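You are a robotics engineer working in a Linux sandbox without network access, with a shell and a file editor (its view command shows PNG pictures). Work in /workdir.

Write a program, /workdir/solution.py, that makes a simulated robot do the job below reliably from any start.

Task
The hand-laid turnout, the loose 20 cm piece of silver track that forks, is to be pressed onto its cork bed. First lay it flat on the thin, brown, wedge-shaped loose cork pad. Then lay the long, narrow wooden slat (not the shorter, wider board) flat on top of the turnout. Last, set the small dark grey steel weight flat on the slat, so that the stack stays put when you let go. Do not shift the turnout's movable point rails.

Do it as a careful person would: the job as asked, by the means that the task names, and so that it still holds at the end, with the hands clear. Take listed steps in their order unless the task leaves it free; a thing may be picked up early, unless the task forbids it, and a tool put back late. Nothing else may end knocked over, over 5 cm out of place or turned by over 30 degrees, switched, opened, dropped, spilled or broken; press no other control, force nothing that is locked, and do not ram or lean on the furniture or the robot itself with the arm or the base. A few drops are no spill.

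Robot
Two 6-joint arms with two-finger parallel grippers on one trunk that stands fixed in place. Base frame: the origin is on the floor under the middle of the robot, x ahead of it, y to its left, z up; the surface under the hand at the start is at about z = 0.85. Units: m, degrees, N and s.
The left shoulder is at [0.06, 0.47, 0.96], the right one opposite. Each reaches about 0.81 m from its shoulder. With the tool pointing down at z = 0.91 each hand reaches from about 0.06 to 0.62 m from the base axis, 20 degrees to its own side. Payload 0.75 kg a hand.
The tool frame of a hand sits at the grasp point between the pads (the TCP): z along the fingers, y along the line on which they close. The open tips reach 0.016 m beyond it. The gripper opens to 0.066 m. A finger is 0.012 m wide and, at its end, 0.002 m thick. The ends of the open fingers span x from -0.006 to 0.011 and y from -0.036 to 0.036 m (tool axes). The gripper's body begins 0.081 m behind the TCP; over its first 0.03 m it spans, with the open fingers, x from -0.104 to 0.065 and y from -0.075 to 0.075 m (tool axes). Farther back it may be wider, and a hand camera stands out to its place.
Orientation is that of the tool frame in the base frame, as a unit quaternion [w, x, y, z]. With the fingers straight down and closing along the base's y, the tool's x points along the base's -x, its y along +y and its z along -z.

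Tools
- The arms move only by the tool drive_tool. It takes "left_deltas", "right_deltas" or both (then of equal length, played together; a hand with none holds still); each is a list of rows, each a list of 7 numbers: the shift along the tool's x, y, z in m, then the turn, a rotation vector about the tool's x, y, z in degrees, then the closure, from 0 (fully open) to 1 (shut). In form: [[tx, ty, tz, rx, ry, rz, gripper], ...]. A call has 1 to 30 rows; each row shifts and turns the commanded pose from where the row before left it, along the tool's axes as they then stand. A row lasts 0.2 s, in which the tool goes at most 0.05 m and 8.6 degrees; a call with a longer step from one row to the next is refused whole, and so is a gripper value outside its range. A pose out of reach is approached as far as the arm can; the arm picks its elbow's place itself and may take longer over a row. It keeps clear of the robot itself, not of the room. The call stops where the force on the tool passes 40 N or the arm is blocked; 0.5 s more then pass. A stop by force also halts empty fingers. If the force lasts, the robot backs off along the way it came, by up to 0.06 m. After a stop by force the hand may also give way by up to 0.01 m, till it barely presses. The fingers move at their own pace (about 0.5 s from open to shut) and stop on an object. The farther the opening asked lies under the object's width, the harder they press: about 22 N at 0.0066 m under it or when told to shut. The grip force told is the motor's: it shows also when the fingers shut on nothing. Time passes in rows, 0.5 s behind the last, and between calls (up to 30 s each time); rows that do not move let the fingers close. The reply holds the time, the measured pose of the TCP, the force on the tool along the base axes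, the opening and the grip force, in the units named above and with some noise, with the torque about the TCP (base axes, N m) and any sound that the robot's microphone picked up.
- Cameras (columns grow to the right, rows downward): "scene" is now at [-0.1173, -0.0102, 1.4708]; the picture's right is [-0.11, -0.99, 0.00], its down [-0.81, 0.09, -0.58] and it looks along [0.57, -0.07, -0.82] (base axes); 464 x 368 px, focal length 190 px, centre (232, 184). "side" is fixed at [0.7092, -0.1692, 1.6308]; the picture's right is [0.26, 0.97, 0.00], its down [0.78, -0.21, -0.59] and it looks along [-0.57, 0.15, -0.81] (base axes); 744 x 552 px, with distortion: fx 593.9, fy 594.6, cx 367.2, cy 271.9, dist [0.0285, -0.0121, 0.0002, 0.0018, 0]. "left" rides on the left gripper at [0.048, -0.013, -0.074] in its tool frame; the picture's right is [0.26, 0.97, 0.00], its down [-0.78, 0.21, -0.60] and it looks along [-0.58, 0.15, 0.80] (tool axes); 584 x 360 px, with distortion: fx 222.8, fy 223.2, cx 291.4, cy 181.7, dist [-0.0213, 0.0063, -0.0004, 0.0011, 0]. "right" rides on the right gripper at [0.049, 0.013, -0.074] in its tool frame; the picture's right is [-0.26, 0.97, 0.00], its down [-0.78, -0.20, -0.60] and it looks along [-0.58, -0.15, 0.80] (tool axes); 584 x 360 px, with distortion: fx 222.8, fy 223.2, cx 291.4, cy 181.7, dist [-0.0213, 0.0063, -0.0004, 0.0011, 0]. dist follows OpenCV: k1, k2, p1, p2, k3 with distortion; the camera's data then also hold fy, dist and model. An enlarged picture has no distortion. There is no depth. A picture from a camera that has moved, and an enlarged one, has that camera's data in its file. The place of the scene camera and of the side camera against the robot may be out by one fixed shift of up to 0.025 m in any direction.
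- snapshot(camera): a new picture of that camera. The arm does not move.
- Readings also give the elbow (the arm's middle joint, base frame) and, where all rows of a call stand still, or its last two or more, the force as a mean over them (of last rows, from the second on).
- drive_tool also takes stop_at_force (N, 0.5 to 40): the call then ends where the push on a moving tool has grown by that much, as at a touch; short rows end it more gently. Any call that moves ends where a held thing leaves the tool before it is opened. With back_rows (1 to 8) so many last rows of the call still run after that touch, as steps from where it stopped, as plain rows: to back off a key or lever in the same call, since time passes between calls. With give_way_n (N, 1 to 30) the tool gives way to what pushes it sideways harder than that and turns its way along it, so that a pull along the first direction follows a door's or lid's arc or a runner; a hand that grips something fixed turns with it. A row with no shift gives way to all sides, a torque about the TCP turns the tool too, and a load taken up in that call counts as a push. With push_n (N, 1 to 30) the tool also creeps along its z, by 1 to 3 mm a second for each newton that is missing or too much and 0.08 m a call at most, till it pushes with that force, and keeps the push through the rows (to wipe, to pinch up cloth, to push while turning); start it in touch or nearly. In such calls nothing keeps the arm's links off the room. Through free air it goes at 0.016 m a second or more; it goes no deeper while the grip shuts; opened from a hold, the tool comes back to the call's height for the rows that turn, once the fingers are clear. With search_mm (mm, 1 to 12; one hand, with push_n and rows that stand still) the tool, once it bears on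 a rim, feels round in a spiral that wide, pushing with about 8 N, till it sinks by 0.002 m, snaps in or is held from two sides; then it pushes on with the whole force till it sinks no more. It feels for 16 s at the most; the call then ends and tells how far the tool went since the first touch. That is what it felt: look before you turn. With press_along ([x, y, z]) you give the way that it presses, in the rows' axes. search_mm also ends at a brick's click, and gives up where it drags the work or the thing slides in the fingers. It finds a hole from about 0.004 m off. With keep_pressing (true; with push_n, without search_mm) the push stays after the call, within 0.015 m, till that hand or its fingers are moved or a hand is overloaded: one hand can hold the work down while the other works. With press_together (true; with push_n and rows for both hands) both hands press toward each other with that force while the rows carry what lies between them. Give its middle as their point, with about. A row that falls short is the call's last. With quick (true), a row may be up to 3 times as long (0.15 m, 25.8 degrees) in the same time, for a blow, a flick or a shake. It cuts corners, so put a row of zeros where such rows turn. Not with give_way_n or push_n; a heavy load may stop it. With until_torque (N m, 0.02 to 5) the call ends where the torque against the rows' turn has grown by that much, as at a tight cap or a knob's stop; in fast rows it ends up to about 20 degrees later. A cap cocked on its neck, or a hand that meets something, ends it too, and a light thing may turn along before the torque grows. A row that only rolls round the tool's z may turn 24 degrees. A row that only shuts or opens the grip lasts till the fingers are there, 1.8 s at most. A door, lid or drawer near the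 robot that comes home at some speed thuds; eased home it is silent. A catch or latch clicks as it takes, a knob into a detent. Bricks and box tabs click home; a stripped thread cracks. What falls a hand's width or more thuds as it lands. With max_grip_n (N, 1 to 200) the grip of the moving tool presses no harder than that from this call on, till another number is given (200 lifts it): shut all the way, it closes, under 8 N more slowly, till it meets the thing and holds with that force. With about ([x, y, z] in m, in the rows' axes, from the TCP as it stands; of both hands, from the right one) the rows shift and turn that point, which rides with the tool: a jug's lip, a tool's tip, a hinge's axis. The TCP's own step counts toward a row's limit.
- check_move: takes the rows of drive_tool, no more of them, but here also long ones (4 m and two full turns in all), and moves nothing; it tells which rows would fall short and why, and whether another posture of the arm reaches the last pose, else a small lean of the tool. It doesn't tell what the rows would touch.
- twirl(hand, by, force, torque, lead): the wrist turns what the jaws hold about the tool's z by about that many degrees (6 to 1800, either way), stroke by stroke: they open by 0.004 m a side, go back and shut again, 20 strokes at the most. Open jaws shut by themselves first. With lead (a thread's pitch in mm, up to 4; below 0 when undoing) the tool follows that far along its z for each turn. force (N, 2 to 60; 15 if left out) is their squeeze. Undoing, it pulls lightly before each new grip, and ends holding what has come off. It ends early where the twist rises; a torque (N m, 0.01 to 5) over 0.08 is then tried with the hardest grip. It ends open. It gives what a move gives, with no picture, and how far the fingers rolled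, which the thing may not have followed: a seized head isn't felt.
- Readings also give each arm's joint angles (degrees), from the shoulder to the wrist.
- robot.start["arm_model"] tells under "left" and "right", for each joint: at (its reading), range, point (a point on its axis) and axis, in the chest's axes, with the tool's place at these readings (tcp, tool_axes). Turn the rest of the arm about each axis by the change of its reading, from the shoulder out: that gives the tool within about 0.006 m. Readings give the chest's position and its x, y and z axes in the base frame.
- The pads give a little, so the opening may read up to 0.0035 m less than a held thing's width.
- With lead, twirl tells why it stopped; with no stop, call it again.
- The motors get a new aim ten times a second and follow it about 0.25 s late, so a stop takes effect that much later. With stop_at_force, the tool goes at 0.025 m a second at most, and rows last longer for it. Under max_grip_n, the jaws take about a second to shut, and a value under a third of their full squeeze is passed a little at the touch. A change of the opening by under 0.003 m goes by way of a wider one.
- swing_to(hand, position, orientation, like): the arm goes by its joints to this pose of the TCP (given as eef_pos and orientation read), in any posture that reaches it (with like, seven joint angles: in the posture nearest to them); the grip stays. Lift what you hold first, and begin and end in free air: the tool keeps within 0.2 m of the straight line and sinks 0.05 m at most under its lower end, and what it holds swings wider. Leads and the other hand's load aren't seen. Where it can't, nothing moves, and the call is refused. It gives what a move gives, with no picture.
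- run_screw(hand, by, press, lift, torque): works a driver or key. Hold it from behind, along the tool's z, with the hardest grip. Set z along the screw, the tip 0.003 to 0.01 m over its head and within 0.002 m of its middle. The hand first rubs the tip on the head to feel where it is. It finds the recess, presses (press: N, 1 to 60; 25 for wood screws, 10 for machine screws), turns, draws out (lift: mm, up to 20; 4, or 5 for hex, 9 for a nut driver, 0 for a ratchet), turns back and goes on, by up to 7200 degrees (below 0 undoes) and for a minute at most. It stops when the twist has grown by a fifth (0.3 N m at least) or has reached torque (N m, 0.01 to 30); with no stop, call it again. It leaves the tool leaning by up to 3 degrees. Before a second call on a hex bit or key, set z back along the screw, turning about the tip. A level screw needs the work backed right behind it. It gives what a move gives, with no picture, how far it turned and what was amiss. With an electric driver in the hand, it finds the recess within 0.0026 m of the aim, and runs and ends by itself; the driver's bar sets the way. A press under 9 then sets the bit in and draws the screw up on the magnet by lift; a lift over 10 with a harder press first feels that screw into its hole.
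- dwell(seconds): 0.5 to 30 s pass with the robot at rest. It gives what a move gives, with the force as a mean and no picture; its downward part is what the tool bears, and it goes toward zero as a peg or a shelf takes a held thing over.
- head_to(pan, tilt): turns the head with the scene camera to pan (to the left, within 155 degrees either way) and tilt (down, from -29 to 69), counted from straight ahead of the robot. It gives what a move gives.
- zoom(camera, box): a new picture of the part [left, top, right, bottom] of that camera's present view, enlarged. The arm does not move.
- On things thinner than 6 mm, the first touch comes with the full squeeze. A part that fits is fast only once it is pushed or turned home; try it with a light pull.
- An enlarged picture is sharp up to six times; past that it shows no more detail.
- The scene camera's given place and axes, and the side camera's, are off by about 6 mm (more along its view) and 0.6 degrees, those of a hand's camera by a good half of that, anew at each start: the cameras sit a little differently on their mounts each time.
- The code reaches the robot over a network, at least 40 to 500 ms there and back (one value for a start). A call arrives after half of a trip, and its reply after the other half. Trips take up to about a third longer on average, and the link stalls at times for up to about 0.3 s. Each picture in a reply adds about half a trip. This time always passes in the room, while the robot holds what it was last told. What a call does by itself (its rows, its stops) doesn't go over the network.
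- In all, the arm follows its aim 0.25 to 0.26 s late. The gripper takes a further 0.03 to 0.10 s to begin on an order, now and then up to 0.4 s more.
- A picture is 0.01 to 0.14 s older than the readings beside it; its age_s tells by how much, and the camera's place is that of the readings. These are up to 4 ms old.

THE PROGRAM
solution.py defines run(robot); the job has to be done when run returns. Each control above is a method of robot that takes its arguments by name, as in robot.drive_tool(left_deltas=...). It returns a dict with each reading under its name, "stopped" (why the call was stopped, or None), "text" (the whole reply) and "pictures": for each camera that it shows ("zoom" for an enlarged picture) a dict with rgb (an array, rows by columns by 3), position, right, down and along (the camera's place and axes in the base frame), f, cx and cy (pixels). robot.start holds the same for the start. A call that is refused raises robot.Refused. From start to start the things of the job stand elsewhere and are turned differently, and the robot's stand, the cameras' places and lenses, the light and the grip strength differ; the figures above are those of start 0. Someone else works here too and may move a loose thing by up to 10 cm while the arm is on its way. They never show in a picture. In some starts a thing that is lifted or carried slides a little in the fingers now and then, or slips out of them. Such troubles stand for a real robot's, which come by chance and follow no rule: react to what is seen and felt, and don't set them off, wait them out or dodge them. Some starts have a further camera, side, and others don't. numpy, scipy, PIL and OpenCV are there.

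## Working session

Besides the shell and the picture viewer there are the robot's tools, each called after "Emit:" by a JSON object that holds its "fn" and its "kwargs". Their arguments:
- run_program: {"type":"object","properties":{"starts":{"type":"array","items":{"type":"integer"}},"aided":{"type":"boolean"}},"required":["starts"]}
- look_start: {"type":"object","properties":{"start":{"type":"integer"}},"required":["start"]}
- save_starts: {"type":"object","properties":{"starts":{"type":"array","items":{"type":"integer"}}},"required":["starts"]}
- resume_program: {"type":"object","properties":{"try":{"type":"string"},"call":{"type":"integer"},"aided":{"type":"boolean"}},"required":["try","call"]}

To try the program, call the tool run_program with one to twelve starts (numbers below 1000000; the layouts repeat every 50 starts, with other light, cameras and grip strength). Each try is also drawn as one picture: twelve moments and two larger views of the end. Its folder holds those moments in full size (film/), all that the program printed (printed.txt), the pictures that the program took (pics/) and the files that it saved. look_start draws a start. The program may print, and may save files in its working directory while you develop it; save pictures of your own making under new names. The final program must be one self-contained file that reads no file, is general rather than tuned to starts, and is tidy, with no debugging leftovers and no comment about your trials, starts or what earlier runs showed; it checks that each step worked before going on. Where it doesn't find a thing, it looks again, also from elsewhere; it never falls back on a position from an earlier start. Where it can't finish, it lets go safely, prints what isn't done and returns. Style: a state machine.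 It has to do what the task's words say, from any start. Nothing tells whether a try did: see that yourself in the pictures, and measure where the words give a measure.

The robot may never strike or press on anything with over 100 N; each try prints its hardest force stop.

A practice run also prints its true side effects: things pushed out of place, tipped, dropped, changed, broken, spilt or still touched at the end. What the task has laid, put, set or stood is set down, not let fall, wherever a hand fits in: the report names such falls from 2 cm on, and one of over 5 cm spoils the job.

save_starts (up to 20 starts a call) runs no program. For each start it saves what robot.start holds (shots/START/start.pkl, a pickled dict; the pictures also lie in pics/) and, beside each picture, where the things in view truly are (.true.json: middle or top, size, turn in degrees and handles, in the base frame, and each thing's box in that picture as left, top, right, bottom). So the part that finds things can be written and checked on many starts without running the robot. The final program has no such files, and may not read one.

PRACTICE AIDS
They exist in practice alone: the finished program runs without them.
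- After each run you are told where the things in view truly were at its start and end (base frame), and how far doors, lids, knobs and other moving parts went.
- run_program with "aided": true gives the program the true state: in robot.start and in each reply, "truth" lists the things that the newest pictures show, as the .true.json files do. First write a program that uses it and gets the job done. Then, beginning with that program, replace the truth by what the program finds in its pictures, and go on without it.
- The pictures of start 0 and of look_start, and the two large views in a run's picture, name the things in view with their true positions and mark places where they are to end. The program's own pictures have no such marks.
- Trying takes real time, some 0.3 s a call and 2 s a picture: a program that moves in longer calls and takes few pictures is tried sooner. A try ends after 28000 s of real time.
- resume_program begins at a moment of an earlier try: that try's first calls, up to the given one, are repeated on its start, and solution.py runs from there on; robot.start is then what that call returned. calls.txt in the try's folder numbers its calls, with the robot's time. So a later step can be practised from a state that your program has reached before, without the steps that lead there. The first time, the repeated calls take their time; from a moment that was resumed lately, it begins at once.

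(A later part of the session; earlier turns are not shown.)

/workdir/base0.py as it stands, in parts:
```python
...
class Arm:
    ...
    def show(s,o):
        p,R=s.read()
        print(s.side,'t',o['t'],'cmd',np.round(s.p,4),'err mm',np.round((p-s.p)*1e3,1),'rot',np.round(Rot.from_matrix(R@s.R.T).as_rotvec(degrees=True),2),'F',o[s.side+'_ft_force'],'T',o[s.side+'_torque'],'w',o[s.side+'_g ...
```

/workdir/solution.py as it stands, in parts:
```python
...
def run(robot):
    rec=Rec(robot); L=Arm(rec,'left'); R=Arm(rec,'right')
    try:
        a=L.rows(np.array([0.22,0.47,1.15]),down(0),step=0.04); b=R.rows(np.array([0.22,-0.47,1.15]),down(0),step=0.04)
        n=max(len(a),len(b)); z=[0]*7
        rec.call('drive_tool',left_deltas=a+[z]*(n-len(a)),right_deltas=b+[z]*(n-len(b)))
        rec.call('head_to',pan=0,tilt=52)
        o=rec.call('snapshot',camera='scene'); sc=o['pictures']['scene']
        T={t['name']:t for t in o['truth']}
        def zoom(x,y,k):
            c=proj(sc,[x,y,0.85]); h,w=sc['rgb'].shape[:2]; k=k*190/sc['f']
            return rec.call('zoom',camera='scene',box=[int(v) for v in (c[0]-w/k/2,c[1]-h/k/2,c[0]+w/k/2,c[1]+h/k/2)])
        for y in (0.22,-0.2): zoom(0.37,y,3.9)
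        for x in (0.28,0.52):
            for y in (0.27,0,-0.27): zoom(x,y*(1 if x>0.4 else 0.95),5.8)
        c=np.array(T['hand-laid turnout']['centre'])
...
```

Emit:
{"fn": "run_program", "kwargs": {"starts": [0,1,2], "aided": true}}

```text
start 0: the program ran to its end; ended at 61 s after 74 calls; force stops 1, the hardest at 52 N; side effects: none; picture: runs/004_start0/film.png
truly, at the start (base frame, m): hand-laid turnout middle [0.309, -0.06, 0.851], turned -90.0 degrees; cork turnout pad middle [0.403, -0.261, 0.851], turned -115.0 degrees; wooden slat middle [0.411, 0.111, 0.852], turned -118.0 degrees; steel gluing weight middle [0.227, 0.066, 0.86], turned -136.0 degrees; point blades middle [0.276, -0.052, 0.852], turned to 0.0 degrees (shut 0.0, open 1.0); sanding block middle [0.485, 0.275, 0.865], turned -86.0 degrees; tie stub middle [0.535, 0.074, 0.851], turned -40.0 degrees; glue spreader middle [0.56, 0.08, 0.852], turned -90.0 degrees; scrap of sandpaper middle [0.57, 0.026, 0.852]; track cleaning block middle [0.565, 0.28, 0.859], turned -82.0 degrees; needle file middle [0.579, -0.089, 0.851], turned -55.0 degrees; basswood tie board middle [0.472, -0.38, 0.851], turned -90.0 degrees; spool of solder middle [0.548, 0.38, 0.866], turned -90.0 degrees; nippers handle middle [0.674, 0.12, 0.857], turned to -0.0 degrees (shut 0.0, open 56.0); yellow foam shim middle [0.671, -0.041, 0.851], turned -90.0 degrees; offcut of ties middle [0.515, 0.46, 0.851], turned -75.0 degrees
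truly, at the end (base frame, m): hand-laid turnout middle [0.309, -0.06, 0.851], turned -90.0 degrees; cork turnout pad middle [0.403, -0.261, 0.851], turned -115.0 degrees; wooden slat middle [0.411, 0.111, 0.852], turned -118.0 degrees; steel gluing weight middle [0.227, 0.066, 0.86], turned -136.0 degrees; point blades middle [0.276, -0.052, 0.852], turned to 0.0 degrees (shut 0.0, open 1.0); tie stain jar lid middle [0.34, -0.61, 0.895], turned -90.0 degrees; tie stub middle [0.535, 0.074, 0.851], turned -40.0 degrees; art brush middle [0.34, -0.535, 0.855], turned -2.0 degrees; sanding block middle [0.485, 0.275, 0.865], turned -86.0 degrees; tie stain jar middle [0.34, -0.61, 0.874], turned -90.0 degrees; glue spreader middle [0.56, 0.08, 0.852], turned -90.0 degrees; scrap of sandpaper middle [0.57, 0.026, 0.852]; teaspoon middle [0.24, -0.65, 0.857], turned -85.0 degrees; needle file middle [0.579, -0.089, 0.851], turned -55.0 degrees; paper cup middle [0.34, -0.74, 0.906], turned -90.0 degrees; tumbler middle [0.44, -0.65, 0.896], turned -90.0 degrees
truly, parts that move: point blades turns from 0 (shut) to 1 (open) degrees: 0 at the start, 0 to 0 on the way, 0 at the end; nippers handle turns from 0 (shut) to 56 (open) degrees: -0 at the start, -0 to -0 on the way, -0 at the end; throw bar slides from 0 (shut) to 2 (open) mm: 0 at the start, 0 to 0 on the way, 0 at the end
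.8 13.8] rot [ 0.11  0.   -0.34] F [-0.3, -0.7, -10.7] T [0.47, -0.17, -0.02] w 0.0298 stop None []
right t 32.7 cmd [ 0.229 -0.15   0.87 ] err mm [-0.2 -1.8 12.8] rot [ 0.11  0.   -0.34] F [-0.1, 0.1, -10.9] T [0.46, -0.16, -0.06] w 0.0298 stop None []
right t 33.9 cmd [ 0.229 -0.15   0.875] err mm [-0.1 -1.4 12.5] rot [ 0.    0.   -0.23] F [-0.7, -0.7, -11.1] T [0.43, -0.13, -0.05] w 0.0298 stop None []
right t 35.2 cmd [ 0.229 -0.15   0.88 ] err mm [ 0.1 -0.9 12.6] rot [ 0.11  0.   -0.23] F [-0.3, -0.6, -10.2] T [0.44, -0.15, -0.02] w 0.0298 stop None []
right t 36.4 cmd [ 0.229 -0.15   0.95 ] err mm [-1.6 -2.4 12.9] rot [ 0.11  0.   -0.11] F [-2.4, 0.2, -9.1] T [0.41, -0.05, 0.0] w 0.0298 stop None []
right t 39.4 cmd [ 0.403 -0.261  0.95 ] err mm [-1.1 -1.1 24. ] rot [ 1.8  -0.48 -0.32] F [-13.6, -7.8, -5.7] T [0.17, -0.46, 0.0] w 0.0265 stop None []
right t 40.9 cmd [ 0.403 -0.261  0.895] err mm [ 1.   0.6 27.8] rot [ 1.95 -0.93 -0.42] F [2.5, 1.4, 7.1] T [-0.31, 0.33, 0.01] w 0.0265 stop None []
right t 42.3 cmd [ 0.403 -0.261  1.   ] err mm [-0.6 -0.8  7.5] rot [ 0.91  1.13 -0.16] F [-1.3, 0.7, -9.5] T [0.29, -0.29, -0.02] w 0.0265 stop None []
right t 45.1 cmd [ 0.22 -0.47  1.15] err mm [-0.3 -6.4  9.6] rot [2.18 0.11 0.  ] F [2.4, 0.7, -9.5] T [-0.12, -0.43, -0.11] w 0.0265 stop None []
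left t 49.0 cmd [0.411 0.111 1.   ] err mm [ 1.2  2.3 -2.5] rot [-0.45  0.53  0.01] F [-17.0, 17.2, -7.1] T [-0.2, -0.24, -0.05] w 0.0503 stop None []
left t 50.7 cmd [0.411 0.111 0.94 ] err mm [0.9 0.1 3.7] rot [-0.69  0.26  0.01] F [0.3, -0.6, 5.1] T [0.18, 0.2, -0.01] w 0.0503 stop None []
left t 52.1 cmd [0.411 0.111 0.905] err mm [ 1.7 -0.8  2.1] rot [-0.69  0.26  0.01] F [2.6, -1.9, 5.4] T [0.29, 0.19, 0.01] w 0.0503 stop None []
left t 53.6 cmd [0.411 0.111 1.   ] err mm [  0.5  -0.8 -23.5] rot [1.12 2.14 0.01] F [-1.6, 1.9, -7.9] T [-0.17, -0.21, -0.04] w 0.0503 stop None []
left t 55.9 cmd [0.227 0.066 1.   ] err mm [  1.7  -0.9 -14. ] rot [1.4  0.81 0.05] F [8.1, -20.0, 3.5] T [0.35, 0.04, 0.01] w 0.0503 stop None []
left t 57.6 cmd [0.227 0.066 0.94 ] err mm [ 2.  -2.3  3.3] rot [-0.62 -0.    0.05] F [0.8, -2.9, 5.8] T [0.31, 0.03, -0.01] w 0.0503 stop None []
left t 59.0 cmd [0.227 0.066 0.905] err mm [ 0.9 -2.9  2.7] rot [-0.62 -0.   -0.06] F [2.3, -2.6, 6.1] T [0.31, 0.06, -0.09] w 0.0503 stop None []
left t 60.5 cmd [0.227 0.066 1.   ] err mm [ -0.2  -0.6 -18.3] rot [ 1.72  0.94 -0.06] F [1.6, 0.0, -7.8] T [-0.2, -0.16, -0.09] w 0.0503 stop None []

start 1: the program ran to its end; ended at 78 s after 74 calls; force stops 0; side effects: none; picture: runs/004_start1/film.png
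truly, at the start (base frame, m): hand-laid turnout middle [0.359, -0.01, 0.851], turned -90.0 degrees; cork turnout pad middle [0.454, -0.094, 0.851], turned 156.0 degrees; wooden slat middle [0.422, 0.186, 0.852], turned -27.0 degrees; steel gluing weight middle [0.441, 0.077, 0.86], turned 9.0 degrees; throw bar middle [0.273, 0.001, 0.851], slid to 0.0 (shut 0.0, open 0.002); point blades middle [0.326, -0.002, 0.852], turned to 0.0 degrees (shut 0.0, open 1.0); sanding block middle [0.535, 0.325, 0.865], turned -86.0 degrees; tie stub middle [0.585, 0.124, 0.851], turned -40.0 degrees; glue spreader middle [0.61, 0.13, 0.852], turned -90.0 degrees; track cleaning block middle [0.615, 0.33, 0.859], turned -82.0 degrees; scrap of sandpaper middle [0.62, 0.076, 0.852]; spool of solder middle [0.598, 0.43, 0.866], turned -90.0 degrees; offcut of ties middle [0.565, 0.51, 0.851], turned -75.0 degrees; pencil middle [0.515, 0.55, 0.854], turned -87.0 degrees; nippers handle middle [0.724, 0.17, 0.857], turned to -0.0 degrees (shut 0.0, open 56.0); needle file middle [0.629, -0.039, 0.851], turned -55.0 degrees
truly, at the end (base frame, m): hand-laid turnout middle [0.359, -0.01, 0.851], turned -90.0 degrees; cork turnout pad middle [0.454, -0.094, 0.851], turned 156.0 degrees; wooden slat middle [0.422, 0.186, 0.852], turned -27.0 degrees; steel gluing weight middle [0.441, 0.077, 0.86], turned 9.0 degrees; point blades middle [0.326, -0.002, 0.852], turned to 0.0 degrees (shut 0.0, open 1.0); tie stub middle [0.585, 0.124, 0.851], turned -40.0 degrees; scrap of sandpaper middle [0.62, 0.076, 0.852]; glue spreader middle [0.61, 0.13, 0.852], turned -90.0 degrees; throw bar middle [0.273, 0.001, 0.851], slid to 0.0 (shut 0.0, open 0.002); needle file middle [0.629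, -0.039, 0.851], turned -55.0 degrees; dried glue flake middle [0.626, -0.066, 0.85], turned -90.0 degrees; sanding block middle [0.535, 0.325, 0.865], turned -86.0 degrees; tie stain jar lid middle [0.39, -0.56, 0.895], turned -90.0 degrees; white styrene chip middle [0.712, -0.003, 0.851], turned -90.0 degrees; yellow foam shim middle [0.721, 0.009, 0.851], turned -90.0 degrees; nippers handle middle [0.724, 0.17, 0.857], turned to -0.0 degrees (shut 0.0, open 56.0)
truly, parts that move: throw bar slides from 0 (shut) to 2 (open) mm: 0 at the start, 0 to 0 on the way, 0 at the end; point blades turns from 0 (shut) to 1 (open) degrees: 0 at the start, 0 to 0 on the way, 0 at the end; nippers handle turns from 0 (shut) to 56 (open) degrees: -0 at the start, -0 to -0 on the way, -0 at the end
0.2 -0.1] rot [ 0.   -0.11 -0.11] F [-6.0, -8.1, -3.1] T [0.32, -0.28, 0.02] w 0.0302 stop None []
right t 44.6 cmd [ 0.279 -0.1    0.87 ] err mm [-0.4 -0.3 -2.9] rot [-0.46  0.11 -0.11] F [-3.6, -7.4, -5.1] T [0.28, -0.27, 0.03] w 0.0302 stop None []
right t 46.3 cmd [ 0.279 -0.1    0.875] err mm [-0.5 -0.9 -6.5] rot [-0.69  0.34 -0.11] F [-2.6, -3.0, -6.7] T [0.33, -0.27, 0.03] w 0.0302 stop None []
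right t 48.0 cmd [ 0.279 -0.1    0.88 ] err mm [-1.4 -2.1 -9.6] rot [-1.26  0.69 -0.11] F [1.0, 0.9, -9.5] T [0.33, -0.28, 0.04] w 0.0302 stop None []
right t 49.8 cmd [ 0.279 -0.1    0.95 ] err mm [ -1.6  -0.5 -11.3] rot [-1.26  0.69  0.11] F [0.9, 1.4, -8.6] T [0.29, -0.13, 0.04] w 0.0302 stop None []
right t 52.1 cmd [ 0.454 -0.094  0.95 ] err mm [0.1 4.5 4. ] rot [ 0.45 -0.1   0.46] F [-20.1, -19.3, -6.1] T [0.29, -0.25, 0.05] w 0.0262 stop None []
right t 54.0 cmd [ 0.454 -0.094  0.895] err mm [0.  3.5 3.8] rot [ 0.45 -0.1   0.35] F [5.0, 5.3, 5.0] T [-0.24, 0.32, 0.02] w 0.0262 stop None []
right t 55.9 cmd [ 0.454 -0.094  1.   ] err mm [1.  1.7 2.4] rot [ 0.31 -0.18  0.23] F [-20.9, -18.6, -8.7] T [0.21, -0.2, 0.0] w 0.0262 stop None []
right t 59.9 cmd [ 0.22 -0.47  1.15] err mm [ 3.  -0.1 -3.5] rot [1.15 0.34 0.11] F [3.4, 0.7, -3.3] T [0.13, -0.35, 0.02] w 0.0262 stop None []
left t 63.6 cmd [0.422 0.186 1.   ] err mm [-1.2  2.8  3.1] rot [-0.14 -0.08  0.07] F [-16.1, 13.6, -7.7] T [-0.27, -0.41, 0.04] w 0.0501 stop None []
left t 65.7 cmd [0.422 0.186 0.94 ] err mm [2.1 0.6 7.7] rot [-0.47 -0.48  0.18] F [3.1, -1.9, 7.1] T [0.35, 0.33, 0.01] w 0.0501 stop None []
left t 67.6 cmd [0.422 0.186 0.905] err mm [ 2.1 -0.5  7.4] rot [-0.47 -0.48  0.07] F [3.2, -1.9, 6.0] T [0.32, 0.33, 0.0] w 0.0501 stop None []
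left t 69.5 cmd [0.422 0.186 1.   ] err mm [ -0.3   0.7 -16. ] rot [ 1.23  1.71 -0.07] F [0.6, -0.2, -9.0] T [-0.23, -0.34, 0.0] w 0.0501 stop None []
left t 71.8 cmd [0.441 0.077 1.   ] err mm [ 0.9 -0.4  3.1] rot [-0.21 -0.25 -0.17] F [-22.6, 25.2, -11.6] T [-0.4, -0.25, -0.08] w 0.0501 stop None []
left t 73.9 cmd [0.441 0.077 0.94 ] err mm [  1.    0.2 -17.9] rot [ 1.39  1.37 -0.05] F [25.3, -26.5, 2.9] T [0.28, 0.38, 0.02] w 0.0501 stop None []
left t 75.9 cmd [0.441 0.077 0.905] err mm [  0.7   0.6 -12.1] rot [ 0.97  0.88 -0.05] F [18.4, -19.2, 1.7] T [0.26, 0.39, 0.01] w 0.0501 stop None []
left t 77.8 cmd [0.441 0.077 1.   ] err mm [ 1.6 -1.4  2. ] rot [-0.21 -0.25 -0.05] F [-22.0, 23.3, -10.1] T [-0.3, -0.17, -0.01] w 0.0501 stop None []

start 2: the program ran to its end; ended at 68 s after 74 calls; force stops 1, the hardest at 47 N; side effects: none; picture: runs/004_start2/film.png
truly, at the start (base frame, m): hand-laid turnout middle [0.359, -0.06, 0.851], turned -90.0 degrees; cork turnout pad middle [0.307, -0.247, 0.851], turned -102.0 degrees; wooden slat middle [0.454, 0.108, 0.852], turned -75.0 degrees; steel gluing weight middle [0.369, 0.104, 0.86], turned 73.0 degrees; point blades middle [0.326, -0.052, 0.852], turned to 0.0 degrees (shut 0.0, open 1.0); throw bar middle [0.273, -0.048, 0.851], slid to 0.0 (shut 0.0, open 0.002); basswood tie board middle [0.522, -0.38, 0.851], turned -90.0 degrees; sanding block middle [0.535, 0.275, 0.865], turned -86.0 degrees; dried glue flake middle [0.626, -0.116, 0.85], turned -90.0 degrees; tie stub middle [0.585, 0.074, 0.851], turned -40.0 degrees; needle file middle [0.629, -0.088, 0.851], turned -55.0 degrees; glue spreader middle [0.61, 0.08, 0.852], turned -90.0 degrees; scrap of sandpaper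 middle [0.62, 0.026, 0.852]; art brush middle [0.39, -0.535, 0.855], turned -2.0 degrees; track cleaning block middle [0.615, 0.28, 0.859], turned -82.0 degrees; black plastic chip middle [0.727, -0.098, 0.851], turned -90.0 degrees
truly, at the end (base frame, m): hand-laid turnout middle [0.359, -0.06, 0.851], turned -90.0 degrees; cork turnout pad middle [0.307, -0.247, 0.851], turned -102.0 degrees; wooden slat middle [0.454, 0.108, 0.852], turned -75.0 degrees; steel gluing weight middle [0.369, 0.104, 0.86], turned 73.0 degrees; point blades middle [0.326, -0.052, 0.852], turned to 0.0 degrees (shut 0.0, open 1.0); throw bar middle [0.273, -0.048, 0.851], slid to 0.0 (shut 0.0, open 0.002); tie stub middle [0.585, 0.074, 0.851], turned -40.0 degrees; sanding block middle [0.535, 0.275, 0.865], turned -86.0 degrees; glue spreader middle [0.61, 0.08, 0.852], turned -90.0 degrees; scrap of sandpaper middle [0.62, 0.026, 0.852]; track cleaning block middle [0.615, 0.28, 0.859], turned -82.0 degrees; tie stain jar lid middle [0.39, -0.61, 0.895], turned -90.0 degrees; needle file middle [0.629, -0.088, 0.851], turned -55.0 degrees; art brush middle [0.39, -0.535, 0.855], turned -2.0 degrees; tie stain jar middle [0.39, -0.61, 0.874], turned -90.0 degrees; dried glue flake middle [0.626, -0.116, 0.85], turned -90.0 degrees
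truly, parts that move: point blades turns from 0 (shut) to 1 (open) degrees: 0 at the start, 0 to 0 on the way, 0 at the end; throw bar slides from 0 (shut) to 2 (open) mm: 0 at the start, 0 to 0 on the way, 0 at the end; nippers handle turns from 0 (shut) to 56 (open) degrees: -0 at the start, -0 to -0 on the way, -0 at the end
[ 0.279 -0.15   0.865] err mm [-0.1 -0.7 11.2] rot [-0.11 -0.23 -0.11] F [0.1, 2.4, -10.2] T [0.26, -0.2, -0.01] w 0.0297 stop None []
right t 35.1 cmd [ 0.279 -0.15   0.87 ] err mm [-0.4 -1.3 11.1] rot [-0.23 -0.23 -0.11] F [0.9, 1.5, -9.8] T [0.3, -0.22, -0.03] w 0.0297 stop None []
right t 36.4 cmd [ 0.279 -0.15   0.875] err mm [-0.5 -1.6 11.4] rot [-0.11 -0.23 -0.11] F [1.4, 1.6, -8.9] T [0.26, -0.21, -0.04] w 0.0297 stop None []
right t 37.7 cmd [ 0.279 -0.15   0.88 ] err mm [-0.7 -2.  10.7] rot [-0.11 -0.23 -0.11] F [0.1, 1.9, -9.8] T [0.3, -0.23, -0.06] w 0.0297 stop None []
right t 39.0 cmd [ 0.279 -0.15   0.95 ] err mm [ 1.   0.6 10.6] rot [-0.11 -0.34 -0.11] F [1.4, 1.4, -8.0] T [0.21, -0.17, 0.02] w 0.0297 stop None []
right t 42.4 cmd [ 0.307 -0.247  0.95 ] err mm [ 0.4  1.3 15.1] rot [ 0.79 -0.25  0.23] F [10.8, 11.1, 0.6] T [-0.28, 0.24, 0.0] w 0.0267 stop None []
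right t 43.9 cmd [ 0.307 -0.247  0.895] err mm [ 2.1  4.1 26.2] rot [ 2.03 -1.6   0.14] F [2.3, -0.6, 6.1] T [-0.28, 0.2, 0.06] w 0.0267 stop None []
right t 45.6 cmd [ 0.307 -0.247  1.   ] err mm [-2.5 -0.6  8.7] rot [ 0.64 -0.07  0.23] F [2.4, 2.2, -7.6] T [0.13, -0.21, -0.03] w 0.0267 stop None []
right t 48.5 cmd [ 0.22 -0.47  1.15] err mm [-1.9 -4.7  7.6] rot [ 2.18 -0.23  0.11] F [4.1, 0.4, -6.8] T [-0.08, -0.3, -0.09] w 0.0267 stop None []
left t 52.7 cmd [0.454 0.108 1.   ] err mm [3.2 3.  1.5] rot [-0.55  0.42  0.69] F [-19.8, 18.6, -10.1] T [-0.17, -0.29, 0.03] w 0.05 stop None []
left t 54.4 cmd [0.454 0.108 0.94 ] err mm [  1.2   2.8 -15.6] rot [0.75 1.73 0.53] F [18.8, -16.9, 1.7] T [0.26, 0.23, -0.04] w 0.05 stop None []
left t 55.9 cmd [0.454 0.108 0.905] err mm [ 1.3  2.6 -7.1] rot [0.03 0.99 0.53] F [10.2, -8.5, 2.7] T [0.23, 0.24, -0.01] w 0.05 stop None []
left t 57.4 cmd [0.454 0.108 1.   ] err mm [ 1.1  2.2 -9.4] rot [0.03 0.99 0.21] F [-12.2, 11.0, -6.5] T [-0.12, -0.2, -0.01] w 0.05 stop None []
left t 62.8 cmd [0.369 0.104 1.   ] err mm [  3.8   1.6 -14. ] rot [0.97 1.57 0.42] F [14.6, -15.9, 3.1] T [0.16, 0.29, -0.05] w 0.05 stop None []
left t 64.5 cmd [0.369 0.104 0.94 ] err mm [ 0.1  3.4 -4.9] rot [0.12 0.8  0.49] F [7.3, -8.7, 3.4] T [0.21, 0.27, -0.06] w 0.05 stop None []
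left t 66.0 cmd [0.369 0.104 0.905] err mm [1.6 1.  5.9] rot [-0.73  0.03  0.49] F [0.9, -1.6, 5.9] T [0.21, 0.23, 0.02] w 0.05 stop None []
left t 67.5 cmd [0.369 0.104 1.   ] err mm [ -0.4   1.7 -20.2] rot [1.25 1.78 0.33] F [2.2, -1.2, -7.5] T [-0.23, -0.1, 0.0] w 0.05 stop None []
```

```bash
cd /workdir; ls runs; cut -c1-200 runs/*_start1/printed.txt
```

```text
003_start0
004_start0
004_start1
004_start2
right t 11.9 cmd [ 0.339 -0.01   1.   ] err mm [1.9 2.1 4. ] rot [0.57 0.   0.  ] F [-15.0, -25.4, -9.9] T [0.44, -0.15, 0.05] w 0.0659 stop None []
right t 14.1 cmd [ 0.339 -0.01   0.93 ] err mm [  0.3   0.9 -13. ] rot [-1.15  1.15 -0.11] F [15.6, 24.2, 1.5] T [-0.24, 0.29, 0.06] w 0.0659 stop None []
right t 16.1 cmd [ 0.339 -0.01   0.895] err mm [-0.2  0.4 -5.5] rot [-0.34  0.57 -0.11] F [8.7, 15.1, 1.9] T [-0.32, 0.28, -0.02] w 0.0659 stop None []
right t 17.6 cmd [ 0.339 -0.01   0.93 ] err mm [ -0.9  -0.4 -18.8] rot [-1.37  1.15 -0.11] F [-0.1, -1.4, -7.1] T [0.36, -0.11, 0.02] w 0.0659 stop None []
right t 19.2 cmd [ 0.279 -0.1    0.92 ] err mm [ 2.9  1.7 -8.6] rot [-1.15  0.57  0.  ] F [8.4, 14.5, -1.1] T [-0.29, 0.12, 0.05] w 0.03 stop None []
right t 20.7 cmd [ 0.279 -0.1    0.885] err mm [3.8 2.2 7.8] rot [ 0.69 -0.46  0.  ] F [0.9, 2.8, 6.6] T [-0.39, 0.19, 0.07] w 0.03 stop None []
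right t 22.4 cmd [ 0.279 -0.1    0.872] err mm [3.2 3.1 8. ] rot [ 0.8  -0.46  0.  ] F [1.9, 2.0, 5.6] T [-0.41, 0.19, 0.05] w 0.03 stop None []
right t 24.1 cmd [ 0.279 -0.1    0.868] err mm [2.5 2.7 8.3] rot [ 0.69 -0.46  0.  ] F [2.2, 1.9, 5.6] T [-0.38, 0.18, 0.01] w 0.03 stop None []
right t 25.8 cmd [ 0.279 -0.1    0.864] err mm [2.1 2.4 8.6] rot [ 0.69 -0.46  0.  ] F [1.7, 2.7, 6.3] T [-0.37, 0.17, 0.03] w 0.03 stop None []
right t 27.5 cmd [ 0.279 -0.1    0.86 ] err mm [2.5 2.7 8.8] rot [ 0.69 -0.46  0.  ] F [1.2, 2.6, 5.3] T [-0.39, 0.16, 0.04] w 0.03 stop None []
right t 29.1 cmd [ 0.279 -0.1    0.856] err mm [2.5 3.1 8.5] rot [ 0.69 -0.46  0.  ] F [2.0, 2.7, 5.1] T [-0.4, 0.16, 0.08] w 0.03 stop None []
right t 30.9 cmd [ 0.279 -0.1    0.852] err mm [ 2.6  3.3 12.3] rot [ 0.8  -0.46  0.  ] F [3.1, 4.3, 16.6] T [-0.77, 0.31, -0.08] w 0.0306 stop None []
right t 32.6 cmd [ 0.279 -0.1    0.848] err mm [ 2.7  3.5 16.3] rot [ 1.15 -0.69 -0.23] F [2.6, 1.8, 23.1] T [-0.9, 0.38, -0.09] w 0.031 stop None []
right t 34.3 cmd [ 0.279 -0.1    0.844] err mm [ 2.7  3.5 20.2] rot [ 1.26 -0.8  -0.34] F [0.5, -0.7, 28.1] T [-1.09, 0.37, -0.12] w 0.0314 stop None []
right t 36.0 cmd [ 0.279 -0.1    0.84 ] err mm [ 2.8  3.8 24.2] rot [ 1.37 -0.92 -0.34] F [-1.4, -3.4, 34.6] T [-1.24, 0.5, -0.18] w 0.0318 stop None []
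right t 37.7 cmd [ 0.279 -0.1    0.85 ] err mm [ 2.5  3.2 14.3] rot [ 1.26 -0.8  -0.46] F [-2.7, -6.2, 14.5] T [-0.03, -0.11, -0.12] w 0.0309 stop None []
right t 39.5 cmd [ 0.279 -0.1    0.855] err mm [2.4 2.7 9.2] rot [ 1.15 -0.8  -0.23] F [-5.9, -9.4, 4.8] T [0.31, -0.23, -0.04] w 0.0302 stop None []
right t 41.2 cmd [ 0.279 -0.1    0.86 ] err mm [1.  1.4 4.2] rot [ 0.57 -0.34 -0.11] F [-5.3, -12.0, 0.3] T [0.31, -0.27, 0.07] w 0.0302 stop None []
right t 42.9 cmd [ 0.279 -0.1    0.865] err mm [-0.1 -0.2 -0.1] rot [ 0.   -0.11 -0.11] F [-6.0, -8.1, -3.1] T [0.32, -0.28, 0.02] w 0.0302 stop None []
right t 44.6 cmd [ 0.279 -0.1    0.87 ] err mm [-0.4 -0.3 -2.9] rot [-0.46  0.11 -0.11] F [-3.6, -7.4, -5.1] T [0.28, -0.27, 0.03] w 0.0302 stop None []
right t 46.3 cmd [ 0.279 -0.1    0.875] err mm [-0.5 -0.9 -6.5] rot [-0.69  0.34 -0.11] F [-2.6, -3.0, -6.7] T [0.33, -0.27, 0.03] w 0.0302 stop None []
right t 48.0 cmd [ 0.279 -0.1    0.88 ] err mm [-1.4 -2.1 -9.6] rot [-1.26  0.69 -0.11] F [1.0, 0.9, -9.5] T [0.33, -0.28, 0.04] w 0.0302 stop None []
right t 49.8 cmd [ 0.279 -0.1    0.95 ] err mm [ -1.6  -0.5 -11.3] rot [-1.26  0.69  0.11] F [0.9, 1.4, -8.6] T [0.29, -0.13, 0.04] w 0.0302 stop None []
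right t 52.1 cmd [ 0.454 -0.094  0.95 ] err mm [0.1 4.5 4. ] rot [ 0.45 -0.1   0.46] F [-20.1, -19.3, -6.1] T [0.29, -0.25, 0.05] w 0.0262 stop None []
right t 54.0 cmd [ 0.454 -0.094  0.895] err mm [0.  3.5 3.8] rot [ 0.45 -0.1   0.35] F [5.0, 5.3, 5.0] T [-0.24, 0.32, 0.02] w 0.0262 stop None []
right t 55.9 cmd [ 0.454 -0.094  1.   ] err mm [1.  1.7 2.4] rot [ 0.31 -0.18  0.23] F [-20.9, -18.6, -8.7] T [0.21, -0.2, 0.0] w 0.0262 stop None []
right t 59.9 cmd [ 0.22 -0.47  1.15] err mm [ 3.  -0.1 -3.5] rot [1.15 0.34 0.11] F [3.4, 0.7, -3.3] T [0.13, -0.35, 0.02] w 0.0262 stop None []
left t 63.6 cmd [0.422 0.186 1.   ] err mm [-1.2  2.8  3.1] rot [-0.14 -0.08  0.07] F [-16.1, 13.6, -7.7] T [-0.27, -0.41, 0.04] w 0.0501 stop None []
left t 65.7 cmd [0.422 0.186 0.94 ] err mm [2.1 0.6 7.7] rot [-0.47 -0.48  0.18] F [3.1, -1.9, 7.1] T [0.35, 0.33, 0.01] w 0.0501 stop None []
left t 67.6 cmd [0.422 0.186 0.905] err mm [ 2.1 -0.5  7.4] rot [-0.47 -0.48  0.07] F [3.2, -1.9, 6.0] T [0.32, 0.33, 0.0] w 0.0501 stop None []
left t 69.5 cmd [0.422 0.186 1.   ] err mm [ -0.3   0.7 -16. ] rot [ 1.23  1.71 -0.07] F [0.6, -0.2, -9.0] T [-0.23, -0.34, 0.0] w 0.0501 stop None []
left t 71.8 cmd [0.441 0.077 1.   ] err mm [ 0.9 -0.4  3.1] rot [-0.21 -0.25 -0.17] F [-22.6, 25.2, -11.6] T [-0.4, -0.25, -0.08] w 0.0501 stop None []
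left t 73.9 cmd [0.441 0.077 0.94 ] err mm [  1.    0.2 -17.9] rot [ 1.39  1.37 -0.05] F [25.3, -26.5, 2.9] T [0.28, 0.38, 0.02] w 0.0501 stop None []
left t 75.9 cmd [0.441 0.077 0.905] err mm [  0.7   0.6 -12.1] rot [ 0.97  0.88 -0.05] F [18.4, -19.2, 1.7] T [0.26, 0.39, 0.01] w 0.0501 stop None []
left t 77.8 cmd [0.441 0.077 1.   ] err mm [ 1.6 -1.4  2. ] rot [-0.21 -0.25 -0.05] F [-22.0, 23.3, -10.1] T [-0.3, -0.17, -0.01] w 0.0501 stop None []
```

```bash
cd /workdir; cat > vis0.py <<'E'
import numpy as np, cv2, pickle
from scipy.spatial.transform import Rotation as Rot
TABLE=0.85
class View:
    def __init__(s,p):
        s.rgb=np.asarray(p['rgb']); s.pos=np.array(p['position'],float)
        u,_,vt=np.linalg.svd(np.array([p['right'],p['down'],p['along']],float).T); s.R=u@vt
        s.f=np.array([p['f'],p.get('fy',p['f'])]); s.c=np.array([p['cx'],p['cy']],float)
        s.dist=np.array(p.get('dist',np.zeros(5)),float)
    def project(s,X):
        d=(np.asarray(X,float)-s.pos)@s.R; z=np.maximum(d[...,2],1e-3); x=d[...,0]/z; y=d[...,1]/z
        k1,k2,p1,p2,k3=s.dist; r=np.minimum(x*x+y*y,4); g=1+r*(k1+r*(k2+r*k3))
        xd=x*g+2*p1*x*y+p2*(r+2*x*x); yd=y*g+p1*(r+2*y*y)+2*p2*x*y
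        return np.stack([xd*s.f[0]+s.c[0]+OFF,yd*s.f[1]+s.c[1]+OFF],-1)
OFF=-0.5
class Grid:
    def __init__(s,x0,x1,y0,y1,res):
        s.x0,s.y0,s.res=x0,y0,res; s.nx=int((x1-x0)/res); s.ny=int((y1-y0)/res)
    def pts(s,z=TABLE):
        x,y=np.meshgrid(s.x0+s.res*np.arange(s.nx),s.y0+s.res*np.arange(s.ny),indexing='ij')
        return np.stack([x,y,np.full_like(x,z)],-1)
def ortho(v,g,z=TABLE,img=None):
    uv=v.project(g.pts(z)).astype(np.float32); img=v.rgb if img is None else img
    h,w=img.shape[:2]
    ok=(uv[...,0]>1)&(uv[...,0]<w-2)&(uv[...,1]>1)&(uv[...,1]<h-2)
    return cv2.remap(img,uv[...,0],uv[...,1],cv2.INTER_CUBIC),ok
def load(run): return pickle.load(open(f'runs/{run}/log.pkl','rb'))
E
cat > t1.py <<'E'
from vis0 import *
log=load('004_start1')
Z=[View(o['pictures']['zoom']) for n,k,o in log if n=='zoom']
H=[View(o['pictures'][k['camera']]) for n,k,o in log if n=='snapshot' and k['camera']!='scene']
g=Grid(0.15,0.68,-0.42,0.45,0.001)
def mosaic(vs):
    acc=0;W=0
    for v in vs:
        im,ok=ortho(v,g); w=cv2.distanceTransform(ok.astype(np.uint8),cv2.DIST_L2,3)[...,None]**2
        acc=acc+im*w; W=W+w
    return (acc/(W+1e-9)).astype(np.uint8)
def bp(im):
    a=np.log(im.astype(np.float32).sum(2)+10); return np.clip(128+2000*(cv2.GaussianBlur(a,(0,0),1)-cv2.GaussianBlur(a,(0,0),5)),0,255).astype(np.uint8)[...,None].repeat(3,2)
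a=mosaic(Z[:2]); b=mosaic(Z[2:])
h0=ortho(H[0],g); h1=ortho(H[5],g)
rows=[np.hstack([x,bp(x)]) for x in (a,b,h0[0]*h0[1][...,None],h1[0]*h1[1][...,None])]
cv2.imwrite('v/a.png',np.vstack(rows[:2])[...,::-1]); cv2.imwrite('v/b.png',np.vstack(rows[2:])[...,::-1])
E
python3 t1.py
```

```text
(no output)
```

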